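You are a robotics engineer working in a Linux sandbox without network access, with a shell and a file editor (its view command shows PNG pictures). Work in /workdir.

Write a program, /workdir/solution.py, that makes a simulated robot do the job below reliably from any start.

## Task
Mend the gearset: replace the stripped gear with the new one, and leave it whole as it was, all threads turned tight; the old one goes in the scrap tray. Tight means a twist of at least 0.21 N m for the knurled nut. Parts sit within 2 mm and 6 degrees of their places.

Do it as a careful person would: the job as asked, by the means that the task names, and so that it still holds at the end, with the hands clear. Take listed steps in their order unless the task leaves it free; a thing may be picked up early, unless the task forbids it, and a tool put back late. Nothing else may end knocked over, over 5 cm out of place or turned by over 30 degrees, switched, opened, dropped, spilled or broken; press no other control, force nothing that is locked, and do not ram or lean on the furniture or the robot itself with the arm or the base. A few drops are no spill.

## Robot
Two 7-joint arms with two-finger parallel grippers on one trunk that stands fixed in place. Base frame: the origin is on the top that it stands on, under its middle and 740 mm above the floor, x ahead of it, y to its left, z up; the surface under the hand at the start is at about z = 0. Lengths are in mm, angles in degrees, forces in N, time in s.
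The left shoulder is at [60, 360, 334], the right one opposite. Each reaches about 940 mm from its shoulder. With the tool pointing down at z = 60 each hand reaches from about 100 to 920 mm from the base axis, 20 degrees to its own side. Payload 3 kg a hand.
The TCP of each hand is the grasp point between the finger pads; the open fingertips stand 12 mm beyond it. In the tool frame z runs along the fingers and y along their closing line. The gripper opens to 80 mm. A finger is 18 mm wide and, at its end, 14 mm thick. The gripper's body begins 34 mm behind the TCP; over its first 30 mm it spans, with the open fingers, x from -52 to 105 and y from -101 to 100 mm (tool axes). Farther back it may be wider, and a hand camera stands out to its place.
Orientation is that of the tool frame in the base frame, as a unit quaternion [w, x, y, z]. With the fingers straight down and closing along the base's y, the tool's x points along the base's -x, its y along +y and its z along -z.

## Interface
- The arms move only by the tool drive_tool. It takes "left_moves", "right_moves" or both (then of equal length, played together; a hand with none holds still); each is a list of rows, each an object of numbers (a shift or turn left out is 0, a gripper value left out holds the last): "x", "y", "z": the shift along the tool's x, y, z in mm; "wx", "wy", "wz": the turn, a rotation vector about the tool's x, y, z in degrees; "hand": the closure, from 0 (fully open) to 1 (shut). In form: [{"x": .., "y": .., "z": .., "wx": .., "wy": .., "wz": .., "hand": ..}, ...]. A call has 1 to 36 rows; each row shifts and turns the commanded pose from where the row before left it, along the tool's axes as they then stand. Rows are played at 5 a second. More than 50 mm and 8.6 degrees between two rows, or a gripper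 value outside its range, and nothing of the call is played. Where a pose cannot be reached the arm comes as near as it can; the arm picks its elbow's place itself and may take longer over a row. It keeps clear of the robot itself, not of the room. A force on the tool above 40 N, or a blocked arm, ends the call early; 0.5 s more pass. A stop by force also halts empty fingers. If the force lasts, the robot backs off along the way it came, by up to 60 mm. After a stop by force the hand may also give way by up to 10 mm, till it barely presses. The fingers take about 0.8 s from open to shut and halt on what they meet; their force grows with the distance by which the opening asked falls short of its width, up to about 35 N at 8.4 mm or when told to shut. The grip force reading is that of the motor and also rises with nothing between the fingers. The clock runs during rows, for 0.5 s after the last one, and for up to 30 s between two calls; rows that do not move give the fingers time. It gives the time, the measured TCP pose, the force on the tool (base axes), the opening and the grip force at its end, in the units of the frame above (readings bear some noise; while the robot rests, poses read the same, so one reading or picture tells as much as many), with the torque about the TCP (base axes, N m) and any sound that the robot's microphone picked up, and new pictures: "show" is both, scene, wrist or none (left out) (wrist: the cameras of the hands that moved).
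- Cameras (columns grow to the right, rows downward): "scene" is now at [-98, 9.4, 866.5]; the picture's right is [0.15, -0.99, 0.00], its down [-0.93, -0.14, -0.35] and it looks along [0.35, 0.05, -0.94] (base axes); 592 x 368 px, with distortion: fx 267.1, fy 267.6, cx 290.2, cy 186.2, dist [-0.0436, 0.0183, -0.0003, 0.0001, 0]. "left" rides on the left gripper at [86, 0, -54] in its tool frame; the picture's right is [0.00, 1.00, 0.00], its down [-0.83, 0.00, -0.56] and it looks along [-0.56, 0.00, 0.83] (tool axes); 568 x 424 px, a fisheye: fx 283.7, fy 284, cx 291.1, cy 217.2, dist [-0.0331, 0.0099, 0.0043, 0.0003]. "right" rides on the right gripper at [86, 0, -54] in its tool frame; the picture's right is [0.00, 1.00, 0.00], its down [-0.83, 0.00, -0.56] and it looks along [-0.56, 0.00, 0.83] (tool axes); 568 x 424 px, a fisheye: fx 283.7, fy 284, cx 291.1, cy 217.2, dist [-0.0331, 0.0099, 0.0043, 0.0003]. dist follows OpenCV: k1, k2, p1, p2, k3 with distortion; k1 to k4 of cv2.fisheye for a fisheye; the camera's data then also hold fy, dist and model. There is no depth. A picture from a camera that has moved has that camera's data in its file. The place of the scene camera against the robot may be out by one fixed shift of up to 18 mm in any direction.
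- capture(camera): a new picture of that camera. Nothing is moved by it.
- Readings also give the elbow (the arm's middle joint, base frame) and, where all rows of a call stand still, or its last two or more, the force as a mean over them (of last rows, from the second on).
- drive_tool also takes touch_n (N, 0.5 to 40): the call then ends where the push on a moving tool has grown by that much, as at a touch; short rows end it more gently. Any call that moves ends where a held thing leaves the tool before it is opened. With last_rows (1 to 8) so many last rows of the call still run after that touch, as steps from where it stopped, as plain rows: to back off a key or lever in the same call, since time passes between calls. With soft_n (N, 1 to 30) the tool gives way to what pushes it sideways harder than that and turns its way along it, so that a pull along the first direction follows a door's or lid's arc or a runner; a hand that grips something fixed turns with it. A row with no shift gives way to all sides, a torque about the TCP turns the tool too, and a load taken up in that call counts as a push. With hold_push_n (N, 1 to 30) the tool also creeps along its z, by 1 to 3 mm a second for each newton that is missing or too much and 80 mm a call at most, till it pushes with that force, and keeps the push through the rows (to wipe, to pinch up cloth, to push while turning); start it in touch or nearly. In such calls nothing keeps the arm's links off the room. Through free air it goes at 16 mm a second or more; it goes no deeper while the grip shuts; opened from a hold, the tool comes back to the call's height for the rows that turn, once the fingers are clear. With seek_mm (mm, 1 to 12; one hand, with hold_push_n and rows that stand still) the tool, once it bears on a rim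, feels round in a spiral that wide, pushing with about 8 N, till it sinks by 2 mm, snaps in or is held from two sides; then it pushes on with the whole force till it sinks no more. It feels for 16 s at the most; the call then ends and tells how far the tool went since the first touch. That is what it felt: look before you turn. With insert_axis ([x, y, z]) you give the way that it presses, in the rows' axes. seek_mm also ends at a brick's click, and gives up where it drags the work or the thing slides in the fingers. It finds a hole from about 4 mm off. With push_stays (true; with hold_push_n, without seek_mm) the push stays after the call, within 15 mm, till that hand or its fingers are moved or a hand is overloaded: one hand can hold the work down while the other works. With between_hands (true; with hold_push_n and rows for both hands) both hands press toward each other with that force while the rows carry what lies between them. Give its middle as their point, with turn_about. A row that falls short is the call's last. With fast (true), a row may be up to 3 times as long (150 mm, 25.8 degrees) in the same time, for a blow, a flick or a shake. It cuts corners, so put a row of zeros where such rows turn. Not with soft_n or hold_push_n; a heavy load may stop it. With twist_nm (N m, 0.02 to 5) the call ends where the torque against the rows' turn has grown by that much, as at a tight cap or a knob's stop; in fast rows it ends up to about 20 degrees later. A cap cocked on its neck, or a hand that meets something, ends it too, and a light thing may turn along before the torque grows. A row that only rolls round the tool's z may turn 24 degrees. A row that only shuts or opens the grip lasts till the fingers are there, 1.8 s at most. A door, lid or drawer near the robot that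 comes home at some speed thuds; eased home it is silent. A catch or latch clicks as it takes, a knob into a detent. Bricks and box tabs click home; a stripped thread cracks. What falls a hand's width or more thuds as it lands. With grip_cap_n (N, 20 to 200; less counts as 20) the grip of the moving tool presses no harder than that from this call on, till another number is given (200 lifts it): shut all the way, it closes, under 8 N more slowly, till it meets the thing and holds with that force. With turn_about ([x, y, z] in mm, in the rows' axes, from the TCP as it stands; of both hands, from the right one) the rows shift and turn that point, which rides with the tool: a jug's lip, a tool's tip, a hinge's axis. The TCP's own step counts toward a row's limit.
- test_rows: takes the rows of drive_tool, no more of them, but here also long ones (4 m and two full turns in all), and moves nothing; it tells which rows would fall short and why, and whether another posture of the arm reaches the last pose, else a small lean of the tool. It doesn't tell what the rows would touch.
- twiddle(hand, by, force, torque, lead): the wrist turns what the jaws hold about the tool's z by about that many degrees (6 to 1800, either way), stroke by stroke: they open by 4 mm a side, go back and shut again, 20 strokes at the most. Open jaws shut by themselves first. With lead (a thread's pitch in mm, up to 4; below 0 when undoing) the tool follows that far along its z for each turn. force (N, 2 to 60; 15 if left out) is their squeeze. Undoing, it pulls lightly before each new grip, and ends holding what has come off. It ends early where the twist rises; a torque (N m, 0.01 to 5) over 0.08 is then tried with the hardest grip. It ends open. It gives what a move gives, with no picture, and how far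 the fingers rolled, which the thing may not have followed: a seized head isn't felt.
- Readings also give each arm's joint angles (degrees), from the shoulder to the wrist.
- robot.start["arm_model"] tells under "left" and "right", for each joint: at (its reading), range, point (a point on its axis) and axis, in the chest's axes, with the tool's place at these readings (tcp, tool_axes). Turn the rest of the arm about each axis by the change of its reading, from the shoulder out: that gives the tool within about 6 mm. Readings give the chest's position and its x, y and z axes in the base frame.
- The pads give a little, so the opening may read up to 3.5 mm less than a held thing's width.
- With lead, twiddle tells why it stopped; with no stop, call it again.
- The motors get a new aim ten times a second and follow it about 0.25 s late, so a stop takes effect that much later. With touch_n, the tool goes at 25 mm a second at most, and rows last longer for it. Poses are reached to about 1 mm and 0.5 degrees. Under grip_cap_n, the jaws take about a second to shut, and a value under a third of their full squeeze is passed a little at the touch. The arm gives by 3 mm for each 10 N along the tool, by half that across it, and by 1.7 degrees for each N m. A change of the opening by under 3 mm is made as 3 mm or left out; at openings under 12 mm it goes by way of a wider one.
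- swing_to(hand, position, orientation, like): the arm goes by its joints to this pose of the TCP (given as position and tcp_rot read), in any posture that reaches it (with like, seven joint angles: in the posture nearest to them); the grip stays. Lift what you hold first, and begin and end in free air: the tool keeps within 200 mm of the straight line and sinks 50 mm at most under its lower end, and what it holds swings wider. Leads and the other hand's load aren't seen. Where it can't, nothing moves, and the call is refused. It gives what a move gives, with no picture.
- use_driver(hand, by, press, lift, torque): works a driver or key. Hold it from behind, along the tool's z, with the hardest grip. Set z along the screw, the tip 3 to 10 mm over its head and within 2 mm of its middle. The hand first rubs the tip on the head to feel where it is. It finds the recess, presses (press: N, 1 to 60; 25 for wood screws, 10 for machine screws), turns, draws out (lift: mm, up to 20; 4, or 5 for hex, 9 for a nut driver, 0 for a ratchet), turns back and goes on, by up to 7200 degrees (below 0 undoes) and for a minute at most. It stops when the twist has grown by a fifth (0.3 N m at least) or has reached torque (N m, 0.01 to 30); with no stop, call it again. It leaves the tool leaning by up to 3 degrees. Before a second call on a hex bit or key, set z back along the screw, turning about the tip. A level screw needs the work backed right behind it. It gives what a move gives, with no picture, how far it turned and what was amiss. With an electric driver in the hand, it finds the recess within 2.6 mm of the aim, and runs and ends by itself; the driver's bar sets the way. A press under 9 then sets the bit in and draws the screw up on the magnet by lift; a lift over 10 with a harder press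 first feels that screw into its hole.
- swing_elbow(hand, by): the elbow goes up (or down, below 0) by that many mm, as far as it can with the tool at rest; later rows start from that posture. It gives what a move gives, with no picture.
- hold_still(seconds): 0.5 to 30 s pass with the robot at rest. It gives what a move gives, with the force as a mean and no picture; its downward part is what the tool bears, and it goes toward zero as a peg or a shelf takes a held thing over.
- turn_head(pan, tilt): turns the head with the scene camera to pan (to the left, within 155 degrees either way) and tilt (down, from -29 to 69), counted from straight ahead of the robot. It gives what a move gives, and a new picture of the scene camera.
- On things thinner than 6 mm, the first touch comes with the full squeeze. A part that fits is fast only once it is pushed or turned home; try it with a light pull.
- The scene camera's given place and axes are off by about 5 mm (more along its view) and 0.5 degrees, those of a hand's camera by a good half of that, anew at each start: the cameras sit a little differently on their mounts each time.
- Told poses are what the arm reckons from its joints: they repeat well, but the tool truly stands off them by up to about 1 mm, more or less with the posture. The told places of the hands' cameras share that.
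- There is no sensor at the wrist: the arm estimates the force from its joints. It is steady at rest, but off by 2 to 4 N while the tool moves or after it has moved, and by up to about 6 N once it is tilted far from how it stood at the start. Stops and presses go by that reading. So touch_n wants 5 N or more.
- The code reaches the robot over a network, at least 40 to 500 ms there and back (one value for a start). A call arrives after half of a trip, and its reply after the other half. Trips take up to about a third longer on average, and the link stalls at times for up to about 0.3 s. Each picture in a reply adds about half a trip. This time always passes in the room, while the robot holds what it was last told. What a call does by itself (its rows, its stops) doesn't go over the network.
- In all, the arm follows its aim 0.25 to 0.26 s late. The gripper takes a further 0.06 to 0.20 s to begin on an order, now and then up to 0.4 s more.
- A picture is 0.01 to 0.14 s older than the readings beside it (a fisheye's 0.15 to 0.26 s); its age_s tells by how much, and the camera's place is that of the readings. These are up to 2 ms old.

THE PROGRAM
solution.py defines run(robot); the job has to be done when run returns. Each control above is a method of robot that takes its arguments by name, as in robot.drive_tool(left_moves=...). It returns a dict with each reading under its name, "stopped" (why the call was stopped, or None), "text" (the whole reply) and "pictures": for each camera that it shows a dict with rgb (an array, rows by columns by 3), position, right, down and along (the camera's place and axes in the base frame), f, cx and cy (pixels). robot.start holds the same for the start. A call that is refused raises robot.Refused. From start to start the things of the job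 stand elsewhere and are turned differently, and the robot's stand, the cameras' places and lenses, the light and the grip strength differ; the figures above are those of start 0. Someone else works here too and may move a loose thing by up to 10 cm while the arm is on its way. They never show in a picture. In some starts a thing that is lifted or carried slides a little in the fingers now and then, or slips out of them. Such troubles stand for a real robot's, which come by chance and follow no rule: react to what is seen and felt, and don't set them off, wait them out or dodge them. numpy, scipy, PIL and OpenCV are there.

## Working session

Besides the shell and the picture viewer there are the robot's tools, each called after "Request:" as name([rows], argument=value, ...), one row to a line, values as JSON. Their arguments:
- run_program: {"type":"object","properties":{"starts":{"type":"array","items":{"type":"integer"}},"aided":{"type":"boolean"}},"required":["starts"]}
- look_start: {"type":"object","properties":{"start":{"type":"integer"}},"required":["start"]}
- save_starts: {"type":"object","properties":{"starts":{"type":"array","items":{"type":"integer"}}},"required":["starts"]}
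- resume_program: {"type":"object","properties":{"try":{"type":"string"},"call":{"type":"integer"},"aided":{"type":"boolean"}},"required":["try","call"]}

Start 0 reads:
time_s: 0.0
left_position: [501.4, 391.6, 353.0]
left_tcp_rot: [0.0, 0.0, 1.0, 0.0]
left_contact_force: [0.0, 0.0, 0.0]
left_moment: [0.0, 0.0, 0.0]
left_gripper_width: 80.2
left_grasp_force: 0.1
left_joint angles: [-4.0, -19.0, -0.1, 135.9, 0.0, 63.2, -4.1]
left_elbow: [35.2, 358.0, 659.9]
right_position: [602.3, -74.1, 332.8]
right_tcp_rot: [-0.001, 0.0, 1.0, 0.0]
right_contact_force: [0.0, 0.0, 0.0]
right_moment: [0.0, 0.0, 0.0]
right_gripper_width: 80.2
right_grasp_force: 0.0
right_joint angles: [22.9, 11.3, 5.2, 103.8, -1.1, 65.0, 28.5]
right_elbow: [188.0, -298.0, 627.9]
chest position: [0.2, 0.0, 334.0]
chest axes: [[1.0, 0.0, 0.0], [0.0, 1.0, 0.0], [0.0, 0.0, 1.0]]
head pan, tilt: [8.6, 69.3]
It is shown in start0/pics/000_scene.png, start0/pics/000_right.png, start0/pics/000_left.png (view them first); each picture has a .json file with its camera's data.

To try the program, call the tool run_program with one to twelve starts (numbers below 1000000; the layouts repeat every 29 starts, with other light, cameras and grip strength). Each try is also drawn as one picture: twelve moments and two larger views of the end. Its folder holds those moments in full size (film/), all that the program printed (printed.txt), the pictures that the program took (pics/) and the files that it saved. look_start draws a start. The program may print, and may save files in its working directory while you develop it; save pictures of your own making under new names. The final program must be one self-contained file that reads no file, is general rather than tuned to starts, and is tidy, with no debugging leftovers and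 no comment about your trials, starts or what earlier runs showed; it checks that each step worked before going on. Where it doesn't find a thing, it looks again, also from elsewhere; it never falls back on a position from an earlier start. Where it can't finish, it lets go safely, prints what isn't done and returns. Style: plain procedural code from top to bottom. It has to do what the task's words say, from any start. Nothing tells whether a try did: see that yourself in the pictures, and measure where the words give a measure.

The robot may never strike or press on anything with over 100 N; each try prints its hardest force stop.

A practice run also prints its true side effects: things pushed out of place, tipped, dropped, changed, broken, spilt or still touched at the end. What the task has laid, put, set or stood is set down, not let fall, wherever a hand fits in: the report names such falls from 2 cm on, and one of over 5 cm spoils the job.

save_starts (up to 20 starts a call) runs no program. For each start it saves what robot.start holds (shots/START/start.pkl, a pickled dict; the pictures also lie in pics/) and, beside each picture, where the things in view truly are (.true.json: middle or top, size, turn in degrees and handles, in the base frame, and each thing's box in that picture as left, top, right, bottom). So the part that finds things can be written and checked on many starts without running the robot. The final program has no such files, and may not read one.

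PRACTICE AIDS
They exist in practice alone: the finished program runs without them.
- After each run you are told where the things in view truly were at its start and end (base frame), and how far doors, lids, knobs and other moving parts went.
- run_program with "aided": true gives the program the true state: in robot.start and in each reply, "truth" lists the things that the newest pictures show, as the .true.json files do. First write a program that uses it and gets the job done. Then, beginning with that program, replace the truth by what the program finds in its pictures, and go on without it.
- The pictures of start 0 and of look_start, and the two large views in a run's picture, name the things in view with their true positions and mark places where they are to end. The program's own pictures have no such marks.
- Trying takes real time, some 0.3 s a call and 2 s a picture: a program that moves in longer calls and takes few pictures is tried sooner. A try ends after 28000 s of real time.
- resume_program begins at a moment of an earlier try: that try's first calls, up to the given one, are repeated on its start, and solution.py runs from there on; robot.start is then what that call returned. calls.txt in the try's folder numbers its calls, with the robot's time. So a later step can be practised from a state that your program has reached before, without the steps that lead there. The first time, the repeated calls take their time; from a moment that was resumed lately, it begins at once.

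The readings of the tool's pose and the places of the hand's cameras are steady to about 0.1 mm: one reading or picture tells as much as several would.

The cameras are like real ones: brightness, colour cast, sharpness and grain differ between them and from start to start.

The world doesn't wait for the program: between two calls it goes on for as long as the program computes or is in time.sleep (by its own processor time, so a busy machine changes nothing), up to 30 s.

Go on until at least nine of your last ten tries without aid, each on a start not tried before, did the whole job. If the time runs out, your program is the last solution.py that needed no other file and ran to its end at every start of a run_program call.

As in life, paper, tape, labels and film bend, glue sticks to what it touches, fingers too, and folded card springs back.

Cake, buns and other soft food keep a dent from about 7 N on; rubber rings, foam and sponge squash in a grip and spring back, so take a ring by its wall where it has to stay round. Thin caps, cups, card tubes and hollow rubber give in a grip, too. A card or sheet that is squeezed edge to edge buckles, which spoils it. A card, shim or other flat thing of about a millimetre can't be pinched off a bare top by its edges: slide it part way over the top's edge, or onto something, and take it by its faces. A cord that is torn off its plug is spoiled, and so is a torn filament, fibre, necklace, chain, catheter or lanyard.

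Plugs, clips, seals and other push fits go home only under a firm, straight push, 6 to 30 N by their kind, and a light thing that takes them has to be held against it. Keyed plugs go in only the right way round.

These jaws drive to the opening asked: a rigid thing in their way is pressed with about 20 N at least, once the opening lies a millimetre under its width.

```bash
cd /workdir; ls -laR . | head -50; cat start0/pics/*.json; nproc; free -g; python3 -c "import cv2, scipy, numpy; print(cv2.__version__, scipy.__version__, numpy.__version__)"; pip list 2>/dev/null
```

```text
.:
total 16
drwxr-xr-x  4 agent agent 4096 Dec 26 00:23 .
drwxr-xr-x 22 root  root  4096 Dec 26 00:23 ..
drwxr-xr-x  2 agent agent 4096 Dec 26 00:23 pics
drwxr-xr-x  3 agent agent 4096 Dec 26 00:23 start0

./pics:
total 8
drwxr-xr-x 2 agent agent 4096 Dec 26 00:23 .
drwxr-xr-x 4 agent agent 4096 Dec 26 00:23 ..

./start0:
total 12
drwxr-xr-x 3 agent agent 4096 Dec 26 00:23 .
drwxr-xr-x 4 agent agent 4096 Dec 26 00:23 ..
drwxr-xr-x 2 agent agent 4096 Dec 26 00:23 pics

./start0/pics:
total 900
drwxr-xr-x 2 agent agent   4096 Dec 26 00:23 .
drwxr-xr-x 3 agent agent   4096 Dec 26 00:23 ..
-rw-r--r-- 1 agent agent    268 Jan  1  1970 000_left.json
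-rw-r--r-- 1 agent agent 278279 Jan  1  1970 000_left.png
-rw-r--r-- 1 agent agent    266 Jan  1  1970 000_right.json
-rw-r--r-- 1 agent agent 275941 Jan  1  1970 000_right.png
-rw-r--r-- 1 agent agent    270 Jan  1  1970 000_scene.json
-rw-r--r-- 1 agent agent 344025 Jan  1  1970 000_scene.png
{"position": [415.5, 391.7, 406.4], "right": [0.0005, 1.0, 0.0017], "down": [0.8269, -0.0014, 0.5624], "along": [0.5624, 0.0012, -0.8269], "f": 283.7, "cx": 291.1, "cy": 217.2, "fy": 284.0, "dist": [-0.0331, 0.0099, 0.0043, 0.0003], "model": "fisheye", "age_s": 0.208}{"position": [516.2, -73.2, 385.5], "right": [-0.0005, 1.0, 0.0021], "down": [0.8272, -0.0007, 0.562], "along": [0.562, 0.002, -0.8272], "f": 283.7, "cx": 291.1, "cy": 217.2, "fy": 284.0, "dist": [-0.0331, 0.0099, 0.0043, 0.0003], "model": "fisheye", "age_s": 0.213}{"position": [-98.0, 9.4, 866.5], "right": [0.15, -0.9887, 0.0], "down": [-0.9251, -0.1404, -0.3528], "along": [0.3488, 0.0529, -0.9357], "f": 267.1, "cx": 290.2, "cy": 186.2, "fy": 267.6, "dist": [-0.0436, 0.0183, -0.0003, 0.0001, 0], "model": "radial", "age_s": 0.018}2
               total        used        free      shared  buff/cache   available
Mem:               3           0           3           0           0           3
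Swap:              0           0           0
4.12.0 1.16.1 2.3.5
```

View /workdir/start0/pics/000_scene.png

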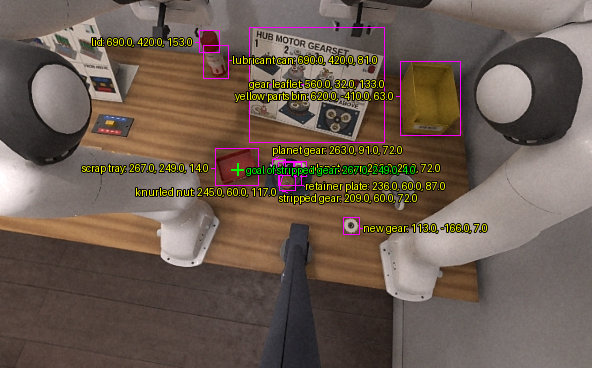

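View /workdir/start0/pics/000_right.png

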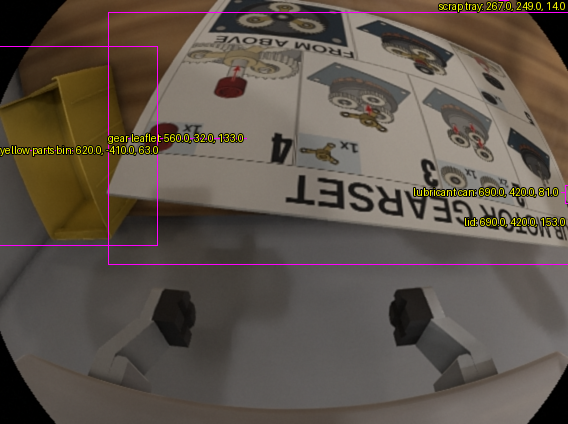

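View /workdir/start0/pics/000_left.png

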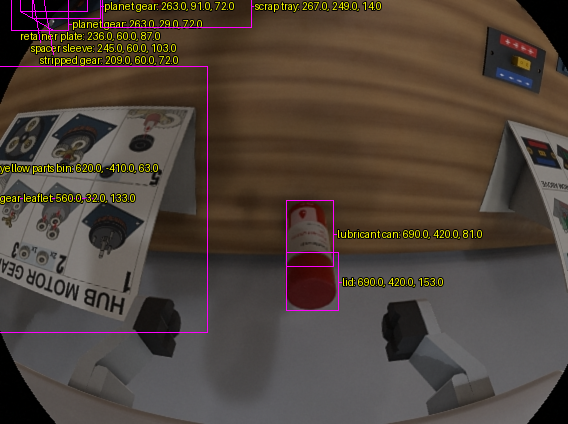

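Request:
save_starts(starts=[0,1,2,3,4,5,6,7,8,9,10,11,12,13,14,15,16,17,18,19])

```text
shots/0: start.pkl, pics/000_scene.true.json, pics/000_right.true.json, pics/000_left.true.json
shots/1: start.pkl, pics/000_scene.true.json, pics/000_right.true.json, pics/000_left.true.json
shots/2: start.pkl, pics/000_scene.true.json, pics/000_right.true.json, pics/000_left.true.json
shots/3: start.pkl, pics/000_scene.true.json, pics/000_right.true.json, pics/000_left.true.json
shots/4: start.pkl, pics/000_scene.true.json, pics/000_right.true.json, pics/000_left.true.json
shots/5: start.pkl, pics/000_scene.true.json, pics/000_right.true.json, pics/000_left.true.json
shots/6: start.pkl, pics/000_scene.true.json, pics/000_right.true.json, pics/000_left.true.json
shots/7: start.pkl, pics/000_scene.true.json, pics/000_right.true.json, pics/000_left.true.json
shots/8: start.pkl, pics/000_scene.true.json, pics/000_right.true.json, pics/000_left.true.json
shots/9: start.pkl, pics/000_scene.true.json, pics/000_right.true.json, pics/000_left.true.json
shots/10: start.pkl, pics/000_scene.true.json, pics/000_right.true.json, pics/000_left.true.json
shots/11: start.pkl, pics/000_scene.true.json, pics/000_right.true.json, pics/000_left.true.json
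shots/12: start.pkl, pics/000_scene.true.json, pics/000_right.true.json, pics/000_left.true.json
shots/13: start.pkl, pics/000_scene.true.json, pics/000_right.true.json, pics/000_left.true.json
shots/14: start.pkl, pics/000_scene.true.json, pics/000_right.true.json, pics/000_left.true.json
shots/15: start.pkl, pics/000_scene.true.json, pics/000_right.true.json, pics/000_left.true.json
shots/16: start.pkl, pics/000_scene.true.json, pics/000_right.true.json, pics/000_left.true.json
shots/17: start.pkl, pics/000_scene.true.json, pics/000_right.true.json, pics/000_left.true.json
shots/18: start.pkl, pics/000_scene.true.json, pics/000_right.true.json, pics/000_left.true.json
shots/19: start.pkl, pics/000_scene.true.json, pics/000_right.true.json, pics/000_left.true.json
```

```bash
cd /workdir; ls -R shots/0; cat shots/0/pics/000_scene.true.json; python3 -c "
import pickle
d=pickle.load(open('shots/0/start.pkl','rb'))
for k,v in d.items():
    if k=='pictures':
        for c,p in v.items(): print(c,{a:(b.shape if a=='rgb' else b) for a,b in p.items()})
    else: print(k,repr(v))
"
```

```text
shots/0:
pics
start.pkl

shots/0/pics:
000_left.json
000_left.png
000_left.true.json
000_right.json
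000_right.png
000_right.true.json
000_scene.json
000_scene.png
000_scene.true.json
{"time_s": 0.0, "things": [{"name": "new gear", "centre": [113.0, -166.0, 7.0], "size": [52.0, 52.0, 14.0], "yaw": -23.0, "tilt": 0, "foot_top_z": [0.0, 14.0], "box": [343, 217, 359, 234]}, {"name": "planet gear", "centre": [263.0, 29.0, 72.0], "size": [52.0, 52.0, 14.0], "yaw": -90.0, "tilt": 0, "foot_top_z": [65.0, 79.0], "box": [293, 161, 306, 176]}, {"name": "planet gear", "centre": [263.0, 91.0, 72.0], "size": [52.0, 52.0, 14.0], "yaw": -90.0, "tilt": 0, "foot_top_z": [65.0, 79.0], "box": [272, 159, 285, 174]}, {"name": "retainer plate", "centre": [236.0, 60.0, 87.0], "size": [80.0, 71.0, 15.0], "yaw": -90.0, "tilt": 0, "foot_top_z": [80.0, 95.0], "box": [278, 162, 301, 185]}, {"name": "spacer sleeve", "centre": [245.0, 60.0, 103.0], "size": [21.0, 20.0, 16.0], "yaw": -90.0, "tilt": 0, "foot_top_z": [95.0, 111.0]}, {"name": "knurled nut", "centre": [245.0, 60.0, 117.0], "size": [33.0, 33.0, 13.0], "yaw": -90.0, "tilt": 0, "foot_top_z": [111.0, 124.0], "box": [283, 161, 294, 173]}, {"name": "stripped gear", "centre": [209.0, 60.0, 72.0], "size": [52.0, 52.0, 14.0], "yaw": -90.0, "tilt": 0, "foot_top_z": [65.0, 79.0], "box": [279, 175, 295, 190]}, {"name": "scrap", "top": [267.0, 249.0, 4.0], "size": [124.0, 94.0], "yaw": -62.0}, {"name": "lid", "centre": [690.0, 420.0, 153.0], "size": [66.0, 66.0, 46.0], "yaw": -90.0, "tilt": 0, "foot_top_z": [130.0, 176.0], "box": [199, 30, 219, 52]}, {"name": "gear leaflet", "centre": [560.0, 32.0, 133.0], "size": [420.0, 193.0, 265.0], "yaw": -98.0, "tilt": 0, "foot_top_z": [0.0, 265.0], "box": [249, 27, 384, 142]}, {"name": "lubricant can", "centre": [690.0, 420.0, 81.0], "size": [66.0, 66.0, 162.0], "yaw": -90.0, "tilt": 0, "foot_top_z": [0.0, 162.0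], "box": [203, 45, 228, 78]}, {"name": "scrap tray", "centre": [267.0, 249.0, 14.0], "size": [130.0, 100.0, 28.0], "yaw": -62.0, "tilt": 0, "foot_top_z": [0.0, 28.0], "box": [215, 148, 258, 185]}, {"name": "yellow parts bin", "centre": [620.0, -410.0, 63.0], "size": [150.0, 235.0, 125.0], "yaw": -87.0, "tilt": 0, "foot_top_z": [0.0, 125.0], "handles": [[506.0, -416.0, 65.0]], "box": [400, 61, 460, 135]}]}stopped None
text 'time_s: 0.0\nleft_position: [501.4, 391.6, 353.0]\nleft_tcp_rot: [0.0, 0.0, 1.0, 0.0]\nleft_contact_force: [0.0, 0.0, 0.0]\nleft_moment: [0.0, 0.0, 0.0]\nleft_gripper_width: 80.2\nleft_grasp_force: 0.1\nleft_joint angles: [-4.0, -19.0, -0.1, 135.9, 0.0, 63.2, -4.1]\nleft_elbow: [35.2, 358.0, 659.9]\nright_position: [602.3, -74.1, 332.8]\nright_tcp_rot: [-0.001, 0.0, 1.0, 0.0]\nright_contact_force: [0.0, 0.0, 0.0]\nright_moment: [0.0, 0.0, 0.0]\nright_gripper_width: 80.2\nright_grasp_force: 0.0\nright_joint angles: [22.9, 11.3, 5.2, 103.8, -1.1, 65.0, 28.5]\nright_elbow: [188.0, -298.0, 627.9]\nchest position: [0.2, 0.0, 334.0]\nchest axes: [[1.0, 0.0, 0.0], [0.0, 1.0, 0.0], [0.0, 0.0, 1.0]]\nhead pan, tilt: [8.6, 69.3]'
time_s 0.0
left_position [501.4, 391.6, 353.0]
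left_tcp_rot [0.0, 0.0, 1.0, 0.0]
left_contact_force [0.0, 0.0, 0.0]
left_moment [0.0, 0.0, 0.0]
left_gripper_width 80.2
left_grasp_force 0.1
left_joint angles [-4.0, -19.0, -0.1, 135.9, 0.0, 63.2, -4.1]
left_elbow [35.2, 358.0, 659.9]
right_position [602.3, -74.1, 332.8]
right_tcp_rot [-0.001, 0.0, 1.0, 0.0]
right_contact_force [0.0, 0.0, 0.0]
right_moment [0.0, 0.0, 0.0]
right_gripper_width 80.2
right_grasp_force 0.0
right_joint angles [22.9, 11.3, 5.2, 103.8, -1.1, 65.0, 28.5]
right_elbow [188.0, -298.0, 627.9]
chest position [0.2, 0.0, 334.0]
chest axes [[1.0, 0.0, 0.0], [0.0, 1.0, 0.0], [0.0, 0.0, 1.0]]
head pan, tilt [8.6, 69.3]
scene {'position': array([-98. ,   9.4, 866.5]), 'right': array([ 0.15  , -0.9887,  0.    ]), 'down': array([-0.9251, -0.1404, -0.3528]), 'along': array([ 0.3488,  0.0529, -0.9357]), 'f': 267.1, 'cx': 290.2, 'cy': 186.2, 'fy': 267.6, 'dist': array([-0.0436,  0.0183, -0.0003,  0.0001,  0.    ]), 'model': 'radial', 'age_s': 0.018, 'rgb': (368, 592, 3)}
right {'position': array([516.2, -73.2, 385.5]), 'right': array([-5.0e-04,  1.0e+00,  2.1e-03]), 'down': array([ 8.272e-01, -7.000e-04,  5.620e-01]), 'along': array([ 0.562 ,  0.002 , -0.8272]), 'f': 283.7, 'cx': 291.1, 'cy': 217.2, 'fy': 284.0, 'dist': array([-0.0331,  0.0099,  0.0043,  0.0003]), 'model': 'fisheye', 'age_s': 0.213, 'rgb': (424, 568, 3)}
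left {'position': array([415.5, 391.7, 406.4]), 'right': array([5.0e-04, 1.0e+00, 1.7e-03]), 'down': array([ 0.8269, -0.0014,  0.5624]), 'along': array([ 0.5624,  0.0012, -0.8269]), 'f': 283.7, 'cx': 291.1, 'cy': 217.2, 'fy': 284.0, 'dist': array([-0.0331,  0.0099,  0.0043,  0.0003]), 'model': 'fisheye', 'age_s': 0.208, 'rgb': (424, 568, 3)}
arm_model {'left': {'at': [-3.98, -19.03, -0.09, 135.88, -0.04, 63.17, -4.05], 'range': [[-164.0, 164.0], [-99.0, 99.0], [-164.0, 164.0], [6.0, 174.0], [-164.0, 164.0], [-33.0, 179.0], [-209.0, 119.0]], 'point': [[60.0, 360.0, 0.0], [60.0, 360.0, 0.0], [-42.8, 352.9, 298.8], [35.0, 358.4, 325.7], [413.9, 385.3, 225.8], [413.9, 385.3, 225.8], [501.7, 391.5, 118.7]], 'axis': [[0.0, 0.0, -1.0], [-0.0693, 0.9976, 0.0], [0.3252, 0.0226, -0.9454], [-0.0709, 0.9975, -0.0005], [-0.8899, -0.063, 0.4518], [-0.0706, 0.9975, 0.0001], [0.0005, 0.0, 1.0]], 'slides': [False, False, False, False, False, False, False], 'tcp': [501.6, 391.5, 18.7], 'tool_axes': [[-1.0, 0.0001, 0.0005], [0.0001, 1.0, 0.0], [-0.0005, 0.0, -1.0]]}, 'right': {'at': [22.93, 11.3, 5.22, 103.81, -1.08, 64.99, 28.45], 'range': [[-164.0, 164.0], [-99.0, 99.0], [-164.0, 164.0], [6.0, 174.0], [-164.0, 164.0], [-33.0, 179.0], [-209.0, 119.0]], 'point': [[60.0, -360.0, 0.0], [60.0, -360.0, 0.0], [117.0, -335.9, 309.9], [188.3, -297.6, 293.8], [525.4, -116.2, 205.8], [525.4, -116.2, 205.8], [602.6, -74.2, 98.8]], 'axis': [[0.0, 0.0, 1.0], [-0.3896, 0.921, 0.0], [0.1805, 0.0764, 0.9806], [-0.4701, 0.8824, 0.0178], [0.7959, 0.4326, -0.4236], [-0.4772, 0.8788, 0.0008], [-0.0012, 0.0002, -1.0]], 'slides': [False, False, False, False, False, False, False], 'tcp': [602.5, -74.2, -1.2], 'tool_axes': [[-1.0, -0.0009, 0.0012], [-0.0009, 1.0, 0.0002], [-0.0012, 0.0002, -1.0]]}}
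```

Request:
save_starts(starts=[20,21,22,23,24,25,26,27,28,29,30,31,32,33,34,35,36,37,38,39])

```text
shots/20: start.pkl, pics/000_scene.true.json, pics/000_right.true.json, pics/000_left.true.json
shots/21: start.pkl, pics/000_scene.true.json, pics/000_right.true.json, pics/000_left.true.json
shots/22: start.pkl, pics/000_scene.true.json, pics/000_right.true.json, pics/000_left.true.json
shots/23: start.pkl, pics/000_scene.true.json, pics/000_right.true.json, pics/000_left.true.json
shots/24: start.pkl, pics/000_scene.true.json, pics/000_right.true.json, pics/000_left.true.json
shots/25: start.pkl, pics/000_scene.true.json, pics/000_right.true.json, pics/000_left.true.json
shots/26: start.pkl, pics/000_scene.true.json, pics/000_right.true.json, pics/000_left.true.json
shots/27: start.pkl, pics/000_scene.true.json, pics/000_right.true.json, pics/000_left.true.json
shots/28: start.pkl, pics/000_scene.true.json, pics/000_right.true.json, pics/000_left.true.json
shots/29: start.pkl, pics/000_scene.true.json, pics/000_right.true.json, pics/000_left.true.json
shots/30: start.pkl, pics/000_scene.true.json, pics/000_right.true.json, pics/000_left.true.json
shots/31: start.pkl, pics/000_scene.true.json, pics/000_right.true.json, pics/000_left.true.json
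shots/32: start.pkl, pics/000_scene.true.json, pics/000_right.true.json, pics/000_left.true.json
shots/33: start.pkl, pics/000_scene.true.json, pics/000_right.true.json, pics/000_left.true.json
shots/34: start.pkl, pics/000_scene.true.json, pics/000_right.true.json, pics/000_left.true.json
shots/35: start.pkl, pics/000_scene.true.json, pics/000_right.true.json, pics/000_left.true.json
shots/36: start.pkl, pics/000_scene.true.json, pics/000_right.true.json, pics/000_left.true.json
shots/37: start.pkl, pics/000_scene.true.json, pics/000_right.true.json, pics/000_left.true.json
shots/38: start.pkl, pics/000_scene.true.json, pics/000_right.true.json, pics/000_left.true.json
shots/39: start.pkl, pics/000_scene.true.json, pics/000_right.true.json, pics/000_left.true.json
```

```bash
cd /workdir; mkdir -p dev; cat > dev/summ.py <<'E'
import json,pickle
for s in range(40):
    t=json.load(open(f'shots/{s}/pics/000_scene.true.json'))['things']
    d=pickle.load(open(f'shots/{s}/start.pkl','rb'))
    print('==',s,d['left_position'],d['right_position'],d['head pan, tilt'],d['pictures']['scene']['position'],d['pictures']['scene']['rgb'].shape,d['pictures']['left']['rgb'].shape,d['pictures']['left']['f'],d['chest position'])
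    print('   ',' | '.join(f"{x['name']} {[int(v) for v in x.get('centre',x.get('top'))]} {[int(v) for v in x['size']]} {x['yaw']:.0f}" for x in t if x['name'] not in ('lid','scrap','planet gear')))
E
python3 dev/summ.py
python3 -c "
from PIL import Image
for k in range(4):
    W=Image.new('RGB',(592*3,368*3))
    for i in range(9):
        W.paste(Image.open(f'shots/{k*9+i}/pics/000_scene.png'),((i%3)*592,(i//3)*368))
    W.save(f'dev/sheet{k}.png')
"
```

```text
== 0 [501.4, 391.6, 353.0] [602.3, -74.1, 332.8] [8.6, 69.3] [-98.    9.4 866.5] (368, 592, 3) (424, 568, 3) 283.7 [0.2, 0.0, 334.0]
    new gear [113, -166, 7] [52, 52, 14] -23 | retainer plate [236, 60, 87] [80, 71, 15] -90 | spacer sleeve [245, 60, 103] [21, 20, 16] -90 | knurled nut [245, 60, 117] [33, 33, 13] -90 | stripped gear [209, 60, 72] [52, 52, 14] -90 | gear leaflet [560, 32, 133] [420, 193, 265] -98 | lubricant can [690, 420, 81] [66, 66, 162] -90 | scrap tray [267, 249, 14] [130, 100, 28] -62 | yellow parts bin [620, -410, 63] [150, 235, 125] -87
== 1 [544.5, 159.0, 381.2] [694.6, -359.2, 381.0] [-2.4, 65.7] [-91.5  -2.9 870.6] (368, 592, 3) (424, 568, 3) 283.7 [-0.1, 0.1, 334.0]
    new gear [145, -212, 7] [52, 52, 14] -22 | retainer plate [186, -40, 87] [80, 71, 15] -90 | knurled nut [195, -40, 117] [33, 33, 13] -90 | stripped gear [159, -40, 72] [52, 52, 14] -90 | gear leaflet [476, 33, 133] [420, 193, 265] -91 | lubricant can [640, 320, 81] [66, 66, 162] -90 | yellow parts bin [570, -510, 63] [150, 235, 125] -87
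== 2 [592.1, 106.9, 397.2] [422.0, -396.8, 336.3] [3.9, 59.7] [-82.4   5.3 878.2] (368, 592, 3) (424, 568, 3) 283.7 [-0.2, 0.1, 334.0]
    new gear [81, -77, 7] [52, 52, 14] 140 | retainer plate [236, -90, 87] [80, 71, 15] -90 | spacer sleeve [245, -90, 103] [21, 20, 16] -90 | knurled nut [245, -90, 117] [33, 33, 13] -90 | stripped gear [209, -90, 72] [52, 52, 14] -90 | enamel mug [235, -460, 40] [118, 86, 80] -177 | gear leaflet [517, -139, 133] [420, 193, 265] -80 | lubricant can [690, 270, 81] [66, 66, 162] -90 | yellow parts bin [620, -560, 63] [150, 235, 125] -87
== 3 [507.9, 116.5, 328.2] [552.5, -323.0, 324.5] [-6.8, 60.4] [-83.7  -9.1 877.4] (368, 592, 3) (424, 568, 3) 283.7 [0.0, 0.0, 334.0]
    new gear [312, -197, 7] [52, 52, 14] 161 | retainer plate [236, -40, 87] [80, 71, 15] -90 | spacer sleeve [245, -40, 103] [21, 20, 16] -90 | knurled nut [245, -40, 117] [33, 33, 13] -90 | stripped gear [209, -40, 72] [52, 52, 14] -90 | gear leaflet [565, -33, 133] [420, 193, 265] -73 | yellow parts bin [620, -510, 63] [150, 235, 125] -87 | lubricant can [690, 320, 81] [66, 66, 162] -90 | enamel mug [235, -410, 40] [118, 86, 80] -177
== 4 [453.5, 423.9, 369.1] [548.7, -20.9, 389.2] [10.7, 63.9] [-89.8  13.3 872.8] (368, 592, 3) (424, 568, 3) 283.7 [0.1, -0.2, 333.9]
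    new gear [161, -116, 7] [52, 52, 14] -159 | retainer plate [186, 60, 87] [80, 71, 15] -90 | spacer sleeve [195, 60, 103] [21, 20, 16] -90 | knurled nut [195, 60, 117] [33, 33, 13] -90 | stripped gear [159, 60, 72] [52, 52, 14] -90 | lubricant can [640, 420, 81] [66, 66, 162] -90 | gear leaflet [449, 162, 133] [420, 193, 265] -79 | scrap tray [232, 286, 14] [130, 100, 28] -93
== 5 [556.0, 90.5, 325.3] [447.7, -281.6, 397.2] [-13.2, 68.2] [-97.  -14.8 867.8] (368, 592, 3) (424, 568, 3) 283.7 [-0.1, -0.0, 333.9]
    new gear [332, -243, 7] [52, 52, 14] 75 | retainer plate [236, -40, 87] [80, 71, 15] -90 | spacer sleeve [245, -40, 103] [21, 20, 16] -90 | knurled nut [245, -40, 117] [33, 33, 13] -90 | stripped gear [209, -40, 72] [52, 52, 14] -90 | gear leaflet [545, 55, 133] [420, 193, 265] -94 | lubricant can [690, 320, 81] [66, 66, 162] -90 | enamel mug [235, -410, 40] [118, 86, 80] -177
== 6 [666.9, 207.7, 379.1] [483.5, -358.2, 335.9] [-1.8, 57.4] [-78.9  -2.5 881.5] (368, 592, 3) (424, 568, 3) 283.7 [-0.0, 0.1, 334.0]
    new gear [194, -254, 7] [52, 52, 14] -106 | retainer plate [236, -40, 87] [80, 71, 15] -90 | spacer sleeve [245, -40, 103] [21, 20, 16] -90 | knurled nut [245, -40, 117] [33, 33, 13] -90 | stripped gear [209, -40, 72] [52, 52, 14] -90 | lubricant can [690, 320, 81] [66, 66, 162] -90 | yellow parts bin [620, -510, 63] [150, 235, 125] -87 | enamel mug [235, -410, 40] [118, 86, 80] -177 | gear leaflet [450, -19, 133] [420, 193, 265] -94
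== 7 [619.1, 292.6, 371.8] [493.8, -265.2, 308.1] [7.8, 66.6] [-93.4   9.1 869.5] (368, 592, 3) (424, 568, 3) 283.7 [0.1, -0.1, 333.9]
    new gear [326, -153, 7] [52, 52, 14] -55 | retainer plate [236, -40, 87] [80, 71, 15] -90 | spacer sleeve [245, -40, 103] [21, 20, 16] -90 | knurled nut [245, -40, 117] [33, 33, 13] -90 | stripped gear [209, -40, 72] [52, 52, 14] -90 | lubricant can [690, 320, 81] [66, 66, 162] -90 | gear leaflet [546, 16, 133] [420, 193, 265] -105 | yellow parts bin [620, -510, 63] [150, 235, 125] -87 | enamel mug [235, -410, 40] [118, 86, 80] -177
== 8 [517.9, 186.7, 374.9] [576.1, -301.8, 305.7] [-16.9, 70.9] [-102.5  -17.5  864.7] (368, 592, 3) (424, 568, 3) 283.7 [0.0, -0.1, 333.9]
    new gear [181, -196, 7] [52, 52, 14] 40 | retainer plate [236, -40, 87] [80, 71, 15] -90 | spacer sleeve [245, -40, 103] [21, 20, 16] -90 | knurled nut [245, -40, 117] [33, 33, 13] -90 | stripped gear [209, -40, 72] [52, 52, 14] -90 | gear leaflet [533, -96, 133] [420, 193, 265] -104 | yellow parts bin [620, -510, 63] [150, 235, 125] -87 | lubricant can [690, 320, 81] [66, 66, 162] -90 | enamel mug [235, -410, 40] [118, 86, 80] -177
== 9 [557.2, 121.2, 410.8] [508.5, -315.0, 400.1] [5.4, 64.4] [-89.6   6.7 872.2] (368, 592, 3) (424, 568, 3) 283.7 [0.1, -0.1, 334.0]
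    new gear [310, -232, 7] [52, 52, 14] 115 | retainer plate [236, -40, 87] [80, 71, 15] -90 | spacer sleeve [245, -40, 103] [21, 20, 16] -90 | knurled nut [245, -40, 117] [33, 33, 13] -90 | stripped gear [209, -40, 72] [52, 52, 14] -90 | gear leaflet [520, -168, 133] [420, 193, 265] -71 | lubricant can [690, 320, 81] [66, 66, 162] -90 | yellow parts bin [620, -510, 63] [150, 235, 125] -87
== 10 [625.4, 169.8, 402.2] [483.4, -323.6, 343.9] [15.9, 62.7] [-89.4  20.2 874.4] (368, 592, 3) (424, 568, 3) 283.7 [0.1, -0.2, 334.0]
    new gear [399, -200, 7] [52, 52, 14] 101 | retainer plate [236, -40, 87] [80, 71, 15] -90 | spacer sleeve [245, -40, 103] [21, 20, 16] -90 | knurled nut [245, -40, 117] [33, 33, 13] -90 | stripped gear [209, -40, 72] [52, 52, 14] -90 | lubricant can [690, 320, 81] [66, 66, 162] -90 | yellow parts bin [620, -510, 63] [150, 235, 125] -87 | gear leaflet [439, 71, 133] [420, 193, 265] -82 | enamel mug [235, -410, 40] [118, 86, 80] -177
== 11 [472.8, 205.7, 370.8] [627.3, -155.6, 372.0] [-2.2, 68.4] [-95.7  -2.5 867.5] (368, 592, 3) (424, 568, 3) 283.7 [-0.1, 0.1, 334.1]
    new gear [356, 27, 7] [52, 52, 14] 154 | retainer plate [236, -40, 87] [80, 71, 15] -90 | spacer sleeve [245, -40, 103] [21, 20, 16] -90 | knurled nut [245, -40, 117] [33, 33, 13] -90 | stripped gear [209, -40, 72] [52, 52, 14] -90 | gear leaflet [525, 39, 133] [420, 193, 265] -86 | lubricant can [690, 320, 81] [66, 66, 162] -90 | scrap tray [210, 193, 14] [130, 100, 28] -83
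== 12 [479.3, -76.9, 363.6] [431.3, -532.7, 393.3] [-11.3, 63.4] [-89.  -14.3 873.5] (368, 592, 3) (424, 568, 3) 283.7 [-0.0, -0.1, 334.1]
    new gear [45, -207, 7] [52, 52, 14] 152 | retainer plate [236, -140, 87] [80, 71, 15] -90 | spacer sleeve [245, -140, 103] [21, 20, 16] -90 | knurled nut [245, -140, 117] [33, 33, 13] -90 | stripped gear [209, -140, 72] [52, 52, 14] -90 | gear leaflet [512, -172, 133] [420, 193, 265] -96 | enamel mug [235, -510, 40] [118, 86, 80] -177 | yellow parts bin [620, -610, 63] [150, 235, 125] -87
== 13 [469.2, 411.8, 369.3] [514.8, -54.2, 316.7] [-6.6, 60.8] [-84.3  -8.8 876.8] (368, 592, 3) (424, 568, 3) 283.7 [0.0, 0.0, 334.0]
    new gear [39, -87, 7] [52, 52, 14] -10 | retainer plate [186, 10, 87] [80, 71, 15] -90 | knurled nut [195, 10, 117] [33, 33, 13] -90 | stripped gear [159, 10, 72] [52, 52, 14] -90 | gear leaflet [377, -13, 133] [420, 193, 265] -90 | lubricant can [640, 370, 81] [66, 66, 162] -90
== 14 [469.6, 247.8, 358.9] [648.8, -233.7, 386.3] [-4.4, 71.7] [-101.3   -4.5  864. ] (368, 592, 3) (424, 568, 3) 283.7 [-0.1, -0.0, 334.0]
    new gear [120, -52, 7] [52, 52, 14] 43 | retainer plate [236, 10, 87] [80, 71, 15] -90 | spacer sleeve [245, 10, 103] [21, 20, 16] -90 | knurled nut [245, 10, 117] [33, 33, 13] -90 | stripped gear [209, 10, 72] [52, 52, 14] -90 | gear leaflet [521, -108, 133] [420, 193, 265] -101 | lubricant can [690, 370, 81] [66, 66, 162] -90 | yellow parts bin [620, -460, 63] [150, 235, 125] -87
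== 15 [573.1, 354.4, 352.9] [554.0, -78.9, 326.7] [-7.0, 70.4] [-99.5  -7.4 865.2] (368, 592, 3) (424, 568, 3) 283.7 [0.1, 0.1, 333.8]
    new gear [252, -193, 7] [52, 52, 14] -94 | retainer plate [236, 60, 87] [80, 71, 15] -90 | knurled nut [245, 60, 117] [33, 33, 13] -90 | stripped gear [209, 60, 72] [52, 52, 14] -90 | gear leaflet [427, -30, 133] [420, 193, 265] -90 | lubricant can [690, 420, 81] [66, 66, 162] -90 | yellow parts bin [620, -410, 63] [150, 235, 125] -87
== 16 [573.2, 198.0, 352.4] [593.7, -240.1, 309.3] [9.6, 71.7] [-102.     9.9  864. ] (368, 592, 3) (424, 568, 3) 283.7 [0.0, 0.1, 334.0]
    new gear [80, -72, 7] [52, 52, 14] -66 | retainer plate [236, -40, 87] [80, 71, 15] -90 | knurled nut [245, -40, 117] [33, 33, 13] -90 | stripped gear [209, -40, 72] [52, 52, 14] -90 | lubricant can [690, 320, 81] [66, 66, 162] -90 | gear leaflet [479, -31, 133] [420, 193, 265] -90 | yellow parts bin [620, -510, 63] [150, 235, 125] -87
== 17 [572.8, 371.4, 355.3] [694.3, -359.3, 355.6] [-11.8, 68.8] [-97.7 -13.1 867. ] (368, 592, 3) (424, 568, 3) 283.7 [-0.1, 0.0, 333.9]
    new gear [95, -120, 7] [52, 52, 14] 27 | retainer plate [186, 10, 87] [80, 71, 15] -90 | knurled nut [195, 10, 117] [33, 33, 13] -90 | stripped gear [159, 10, 72] [52, 52, 14] -90 | lubricant can [640, 370, 81] [66, 66, 162] -90 | yellow parts bin [572, -458, 63] [150, 235, 125] -87
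== 18 [531.9, 311.2, 316.4] [611.8, -276.0, 380.0] [-1.5, 69.6] [-97.8  -1.7 866.1] (368, 592, 3) (424, 568, 3) 283.7 [0.1, 0.2, 334.2]
    new gear [257, -165, 7] [52, 52, 14] -42 | retainer plate [236, 10, 87] [80, 71, 15] -90 | knurled nut [245, 10, 117] [33, 33, 13] -90 | stripped gear [209, 10, 72] [52, 52, 14] -90 | lubricant can [690, 370, 81] [66, 66, 162] -90 | gear leaflet [519, -79, 133] [420, 193, 265] -101 | yellow parts bin [620, -460, 63] [150, 235, 125] -87
== 19 [643.0, 228.5, 352.0] [500.2, -142.7, 308.5] [5.7, 65.3] [-91.    6.8 871.2] (368, 592, 3) (424, 568, 3) 283.7 [0.1, -0.0, 333.9]
    new gear [365, -45, 7] [52, 52, 14] -161 | retainer plate [236, -40, 87] [80, 71, 15] -90 | knurled nut [245, -40, 117] [33, 33, 13] -90 | stripped gear [209, -40, 72] [52, 52, 14] -90 | lubricant can [690, 320, 81] [66, 66, 162] -90 | gear leaflet [538, 59, 133] [420, 193, 265] -89
== 20 [530.2, 268.2, 402.7] [592.1, -196.1, 306.1] [8.6, 70.9] [-100.4    9.   864.8] (368, 592, 3) (424, 568, 3) 283.7 [-0.0, 0.2, 334.0]
    new gear [294, -178, 7] [52, 52, 14] -54 | retainer plate [236, 10, 87] [80, 71, 15] -90 | spacer sleeve [245, 10, 103] [21, 20, 16] -90 | knurled nut [245, 10, 117] [33, 33, 13] -90 | stripped gear [209, 10, 72] [52, 52, 14] -90 | gear leaflet [523, -82, 133] [420, 193, 265] -99 | yellow parts bin [620, -460, 63] [150, 235, 125] -87 | lubricant can [690, 370, 81] [66, 66, 162] -90
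== 21 [555.1, -68.7, 331.1] [377.4, -516.2, 411.8] [-24.3, 71.1] [-105.5  -24.7  864.6] (368, 592, 3) (424, 568, 3) 283.7 [0.1, -0.0, 334.1]
    new gear [217, -360, 7] [52, 52, 14] 59 | retainer plate [186, -140, 87] [80, 71, 15] -90 | spacer sleeve [195, -140, 103] [21, 20, 16] -90 | knurled nut [195, -140, 117] [33, 33, 13] -90 | stripped gear [159, -140, 72] [52, 52, 14] -90 | gear leaflet [405, -103, 133] [420, 193, 265] -99 | lubricant can [640, 220, 81] [66, 66, 162] -90 | enamel mug [185, -510, 40] [118, 86, 80] -177 | yellow parts bin [570, -610, 63] [150, 235, 125] -87
== 22 [594.0, 248.2, 338.0] [600.7, -336.3, 326.9] [-0.9, 65.5] [-91.   -1.1 870.8] (368, 592, 3) (424, 568, 3) 283.7 [-0.0, -0.0, 333.9]
    new gear [113, -135, 7] [52, 52, 14] 135 | retainer plate [236, -40, 87] [80, 71, 15] -90 | knurled nut [245, -40, 117] [33, 33, 13] -90 | stripped gear [209, -40, 72] [52, 52, 14] -90 | lubricant can [690, 320, 81] [66, 66, 162] -90 | gear leaflet [528, -170, 133] [420, 193, 265] -77 | yellow parts bin [620, -510, 63] [150, 235, 125] -87
== 23 [643.3, 192.0, 379.4] [570.0, -316.8, 336.4] [-9.5, 64.8] [-90.8 -11.6 871.7] (368, 592, 3) (424, 568, 3) 283.7 [-0.1, -0.0, 334.0]
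    new gear [354, -166, 7] [52, 52, 14] 14 | retainer plate [236, -90, 87] [80, 71, 15] -90 | knurled nut [245, -90, 117] [33, 33, 13] -90 | stripped gear [209, -90, 72] [52, 52, 14] -90 | gear leaflet [554, -138, 133] [420, 193, 265] -105 | lubricant can [690, 270, 81] [66, 66, 162] -90 | yellow parts bin [620, -560, 63] [150, 235, 125] -87
== 24 [576.2, 214.9, 324.9] [599.5, -341.4, 383.6] [13.0, 71.7] [-102.7   13.3  864. ] (368, 592, 3) (424, 568, 3) 283.7 [-0.1, -0.1, 333.9]
    new gear [130, -161, 7] [52, 52, 14] -157 | retainer plate [236, -40, 87] [80, 71, 15] -90 | knurled nut [245, -40, 117] [33, 33, 13] -90 | stripped gear [209, -40, 72] [52, 52, 14] -90 | lubricant can [690, 320, 81] [66, 66, 162] -90 | yellow parts bin [620, -510, 63] [150, 235, 125] -87 | gear leaflet [434, -51, 133] [420, 193, 265] -92
== 25 [584.0, 147.4, 386.6] [517.5, -351.3, 311.6] [5.5, 69.5] [-97.7   6.  866.3] (368, 592, 3) (424, 568, 3) 283.7 [0.1, -0.0, 334.2]
    new gear [235, -222, 7] [52, 52, 14] 105 | retainer plate [236, -40, 87] [80, 71, 15] -90 | knurled nut [245, -40, 117] [33, 33, 13] -90 | stripped gear [209, -40, 72] [52, 52, 14] -90 | yellow parts bin [620, -510, 63] [150, 235, 125] -87 | gear leaflet [475, -61, 133] [420, 193, 265] -76 | lubricant can [690, 320, 81] [66, 66, 162] -90 | enamel mug [235, -410, 40] [118, 86, 80] -177
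== 26 [628.1, 32.7, 309.9] [370.7, -443.2, 390.9] [-14.3, 66.4] [-94.5 -16.7 869.8] (368, 592, 3) (424, 568, 3) 283.7 [-0.0, 0.1, 334.1]
    new gear [325, -280, 7] [52, 52, 14] -14 | retainer plate [236, -140, 87] [80, 71, 15] -90 | spacer sleeve [245, -140, 103] [21, 20, 16] -90 | knurled nut [245, -140, 117] [33, 33, 13] -90 | stripped gear [209, -140, 72] [52, 52, 14] -90 | lubricant can [690, 220, 81] [66, 66, 162] -90 | gear leaflet [511, -202, 133] [420, 193, 265] -92 | enamel mug [235, -510, 40] [118, 86, 80] -177
== 27 [558.6, 83.9, 377.7] [579.3, -309.5, 387.5] [12.3, 66.0] [-93.5  14.5 870.2] (368, 592, 3) (424, 568, 3) 283.7 [-0.0, -0.0, 334.0]
    new gear [270, -182, 7] [52, 52, 14] -115 | retainer plate [236, -40, 87] [80, 71, 15] -90 | knurled nut [245, -40, 117] [33, 33, 13] -90 | stripped gear [209, -40, 72] [52, 52, 14] -90 | gear leaflet [562, 26, 133] [420, 193, 265] -90 | yellow parts bin [620, -510, 63] [150, 235, 125] -87 | lubricant can [690, 320, 81] [66, 66, 162] -90
== 28 [543.4, 130.8, 393.6] [482.8, -317.3, 348.8] [0.6, 69.7] [-9.780e+01  6.000e-01  8.661e+02] (368, 592, 3) (424, 568, 3) 283.7 [-0.1, 0.0, 334.0]
    new gear [240, -208, 7] [52, 52, 14] -98 | retainer plate [236, -40, 87] [80, 71, 15] -90 | spacer sleeve [245, -40, 103] [21, 20, 16] -90 | knurled nut [245, -40, 117] [33, 33, 13] -90 | stripped gear [209, -40, 72] [52, 52, 14] -90 | gear leaflet [525, -67, 133] [420, 193, 265] -73 | yellow parts bin [620, -510, 63] [150, 235, 125] -87 | lubricant can [690, 320, 81] [66, 66, 162] -90 | enamel mug [235, -410, 40] [118, 86, 80] -177
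== 29 [546.8, 402.6, 400.4] [535.4, -105.7, 359.9] [9.7, 70.0] [-99.3  10.4 865.7] (368, 592, 3) (424, 568, 3) 283.7 [0.0, -0.1, 334.1]
    new gear [113, -166, 7] [52, 52, 14] -22 | retainer plate [236, 60, 87] [80, 71, 15] -90 | spacer sleeve [245, 60, 103] [21, 20, 16] -90 | knurled nut [245, 60, 117] [33, 33, 13] -90 | stripped gear [209, 60, 72] [52, 52, 14] -90 | gear leaflet [560, 32, 133] [420, 193, 265] -98 | lubricant can [690, 420, 81] [66, 66, 162] -90 | yellow parts bin [620, -410, 63] [150, 235, 125] -87
== 30 [632.7, 120.1, 342.3] [694.5, -359.8, 342.6] [-0.2, 71.7] [-1.012e+02 -3.000e-01  8.640e+02] (368, 592, 3) (424, 568, 3) 283.7 [-0.1, 0.1, 333.8]
    new gear [145, -212, 7] [52, 52, 14] -22 | retainer plate [186, -40, 87] [80, 71, 15] -90 | knurled nut [195, -40, 117] [33, 33, 13] -90 | stripped gear [159, -40, 72] [52, 52, 14] -90 | gear leaflet [476, 33, 133] [420, 193, 265] -91 | lubricant can [640, 320, 81] [66, 66, 162] -90 | yellow parts bin [570, -510, 63] [150, 235, 125] -87
== 31 [510.3, 90.3, 383.5] [426.2, -362.6, 350.9] [-0.9, 63.0] [-87.1  -1.2 874. ] (368, 592, 3) (424, 568, 3) 283.7 [0.1, -0.0, 334.1]
    new gear [81, -77, 7] [52, 52, 14] 140 | retainer plate [236, -90, 87] [80, 71, 15] -90 | spacer sleeve [245, -90, 103] [21, 20, 16] -90 | knurled nut [245, -90, 117] [33, 33, 13] -90 | stripped gear [209, -90, 72] [52, 52, 14] -90 | gear leaflet [517, -139, 133] [420, 193, 265] -80 | enamel mug [235, -460, 40] [118, 86, 80] -177 | lubricant can [690, 270, 81] [66, 66, 162] -90 | yellow parts bin [620, -560, 63] [150, 235, 125] -87
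== 32 [657.7, 158.2, 305.9] [517.5, -301.8, 356.3] [27.1, 64.5] [-97.2  32.2 872. ] (368, 592, 3) (424, 568, 3) 283.7 [-0.0, 0.1, 334.1]
    new gear [312, -197, 7] [52, 52, 14] 161 | retainer plate [236, -40, 87] [80, 71, 15] -90 | spacer sleeve [245, -40, 103] [21, 20, 16] -90 | knurled nut [245, -40, 117] [33, 33, 13] -90 | stripped gear [209, -40, 72] [52, 52, 14] -90 | lubricant can [690, 320, 81] [66, 66, 162] -90 | gear leaflet [565, -33, 133] [420, 193, 265] -73 | yellow parts bin [620, -510, 63] [150, 235, 125] -87 | enamel mug [235, -410, 40] [118, 86, 80] -177
== 33 [456.9, 505.0, 371.8] [629.4, 4.0, 310.2] [24.8, 70.5] [-104.8   25.5  865.2] (368, 592, 3) (424, 568, 3) 283.7 [-0.2, -0.1, 334.2]
    new gear [161, -116, 7] [52, 52, 14] -159 | retainer plate [186, 60, 87] [80, 71, 15] -90 | knurled nut [195, 60, 117] [33, 33, 13] -90 | stripped gear [159, 60, 72] [52, 52, 14] -90 | gear leaflet [449, 162, 133] [420, 193, 265] -79 | lubricant can [640, 420, 81] [66, 66, 162] -90
== 34 [628.1, 144.4, 365.5] [616.3, -327.6, 336.6] [-27.4, 68.8] [-103.4  -29.4  867.1] (368, 592, 3) (424, 568, 3) 283.7 [0.1, 0.1, 334.0]
    new gear [332, -243, 7] [52, 52, 14] 75 | retainer plate [236, -40, 87] [80, 71, 15] -90 | knurled nut [245, -40, 117] [33, 33, 13] -90 | stripped gear [209, -40, 72] [52, 52, 14] -90 | gear leaflet [545, 55, 133] [420, 193, 265] -94 | yellow parts bin [620, -510, 63] [150, 235, 125] -87 | lubricant can [690, 320, 81] [66, 66, 162] -90
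== 35 [661.5, 223.7, 380.1] [486.7, -300.4, 335.8] [4.1, 57.2] [-78.8   5.7 881.8] (368, 592, 3) (424, 568, 3) 283.7 [-0.1, 0.0, 333.9]
    new gear [194, -254, 7] [52, 52, 14] -106 | retainer plate [236, -40, 87] [80, 71, 15] -90 | spacer sleeve [245, -40, 103] [21, 20, 16] -90 | knurled nut [245, -40, 117] [33, 33, 13] -90 | stripped gear [209, -40, 72] [52, 52, 14] -90 | lubricant can [690, 320, 81] [66, 66, 162] -90 | gear leaflet [450, -19, 133] [420, 193, 265] -94 | yellow parts bin [620, -510, 63] [150, 235, 125] -87 | enamel mug [235, -410, 40] [118, 86, 80] -177
== 36 [618.6, 256.5, 378.6] [627.5, -254.9, 329.2] [-11.1, 67.3] [-95.1 -12.8 868.8] (368, 592, 3) (424, 568, 3) 283.7 [0.0, -0.0, 333.9]
    new gear [326, -153, 7] [52, 52, 14] -55 | retainer plate [236, -40, 87] [80, 71, 15] -90 | knurled nut [245, -40, 117] [33, 33, 13] -90 | stripped gear [209, -40, 72] [52, 52, 14] -90 | lubricant can [690, 320, 81] [66, 66, 162] -90 | gear leaflet [546, 16, 133] [420, 193, 265] -105 | yellow parts bin [620, -510, 63] [150, 235, 125] -87
== 37 [495.0, 171.2, 387.0] [550.1, -392.6, 315.6] [-5.5, 58.9] [-81.3  -7.6 879.4] (368, 592, 3) (424, 568, 3) 283.7 [0.0, 0.2, 334.2]
    new gear [181, -196, 7] [52, 52, 14] 40 | retainer plate [236, -40, 87] [80, 71, 15] -90 | spacer sleeve [245, -40, 103] [21, 20, 16] -90 | knurled nut [245, -40, 117] [33, 33, 13] -90 | stripped gear [209, -40, 72] [52, 52, 14] -90 | yellow parts bin [620, -510, 63] [150, 235, 125] -87 | gear leaflet [533, -96, 133] [420, 193, 265] -104 | lubricant can [690, 320, 81] [66, 66, 162] -90 | enamel mug [235, -410, 40] [118, 86, 80] -177
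== 38 [620.4, 141.8, 352.7] [581.1, -366.5, 358.4] [5.7, 65.7] [-91.7   6.9 870.6] (368, 592, 3) (424, 568, 3) 283.7 [0.1, -0.1, 334.1]
    new gear [310, -232, 7] [52, 52, 14] 115 | retainer plate [236, -40, 87] [80, 71, 15] -90 | knurled nut [245, -40, 117] [33, 33, 13] -90 | stripped gear [209, -40, 72] [52, 52, 14] -90 | lubricant can [690, 320, 81] [66, 66, 162] -90 | gear leaflet [520, -168, 133] [420, 193, 265] -71 | yellow parts bin [620, -510, 63] [150, 235, 125] -87
== 39 [622.3, 137.7, 325.8] [578.4, -256.0, 381.6] [31.0, 64.0] [-98.9  36.8 872.7] (368, 592, 3) (424, 568, 3) 283.7 [0.0, -0.0, 334.0]
    new gear [399, -200, 7] [52, 52, 14] 101 | retainer plate [236, -40, 87] [80, 71, 15] -90 | knurled nut [245, -40, 117] [33, 33, 13] -90 | stripped gear [209, -40, 72] [52, 52, 14] -90 | gear leaflet [439, 71, 133] [420, 193, 265] -82 | lubricant can [690, 320, 81] [66, 66, 162] -90 | yellow parts bin [620, -510, 63] [150, 235, 125] -87
```

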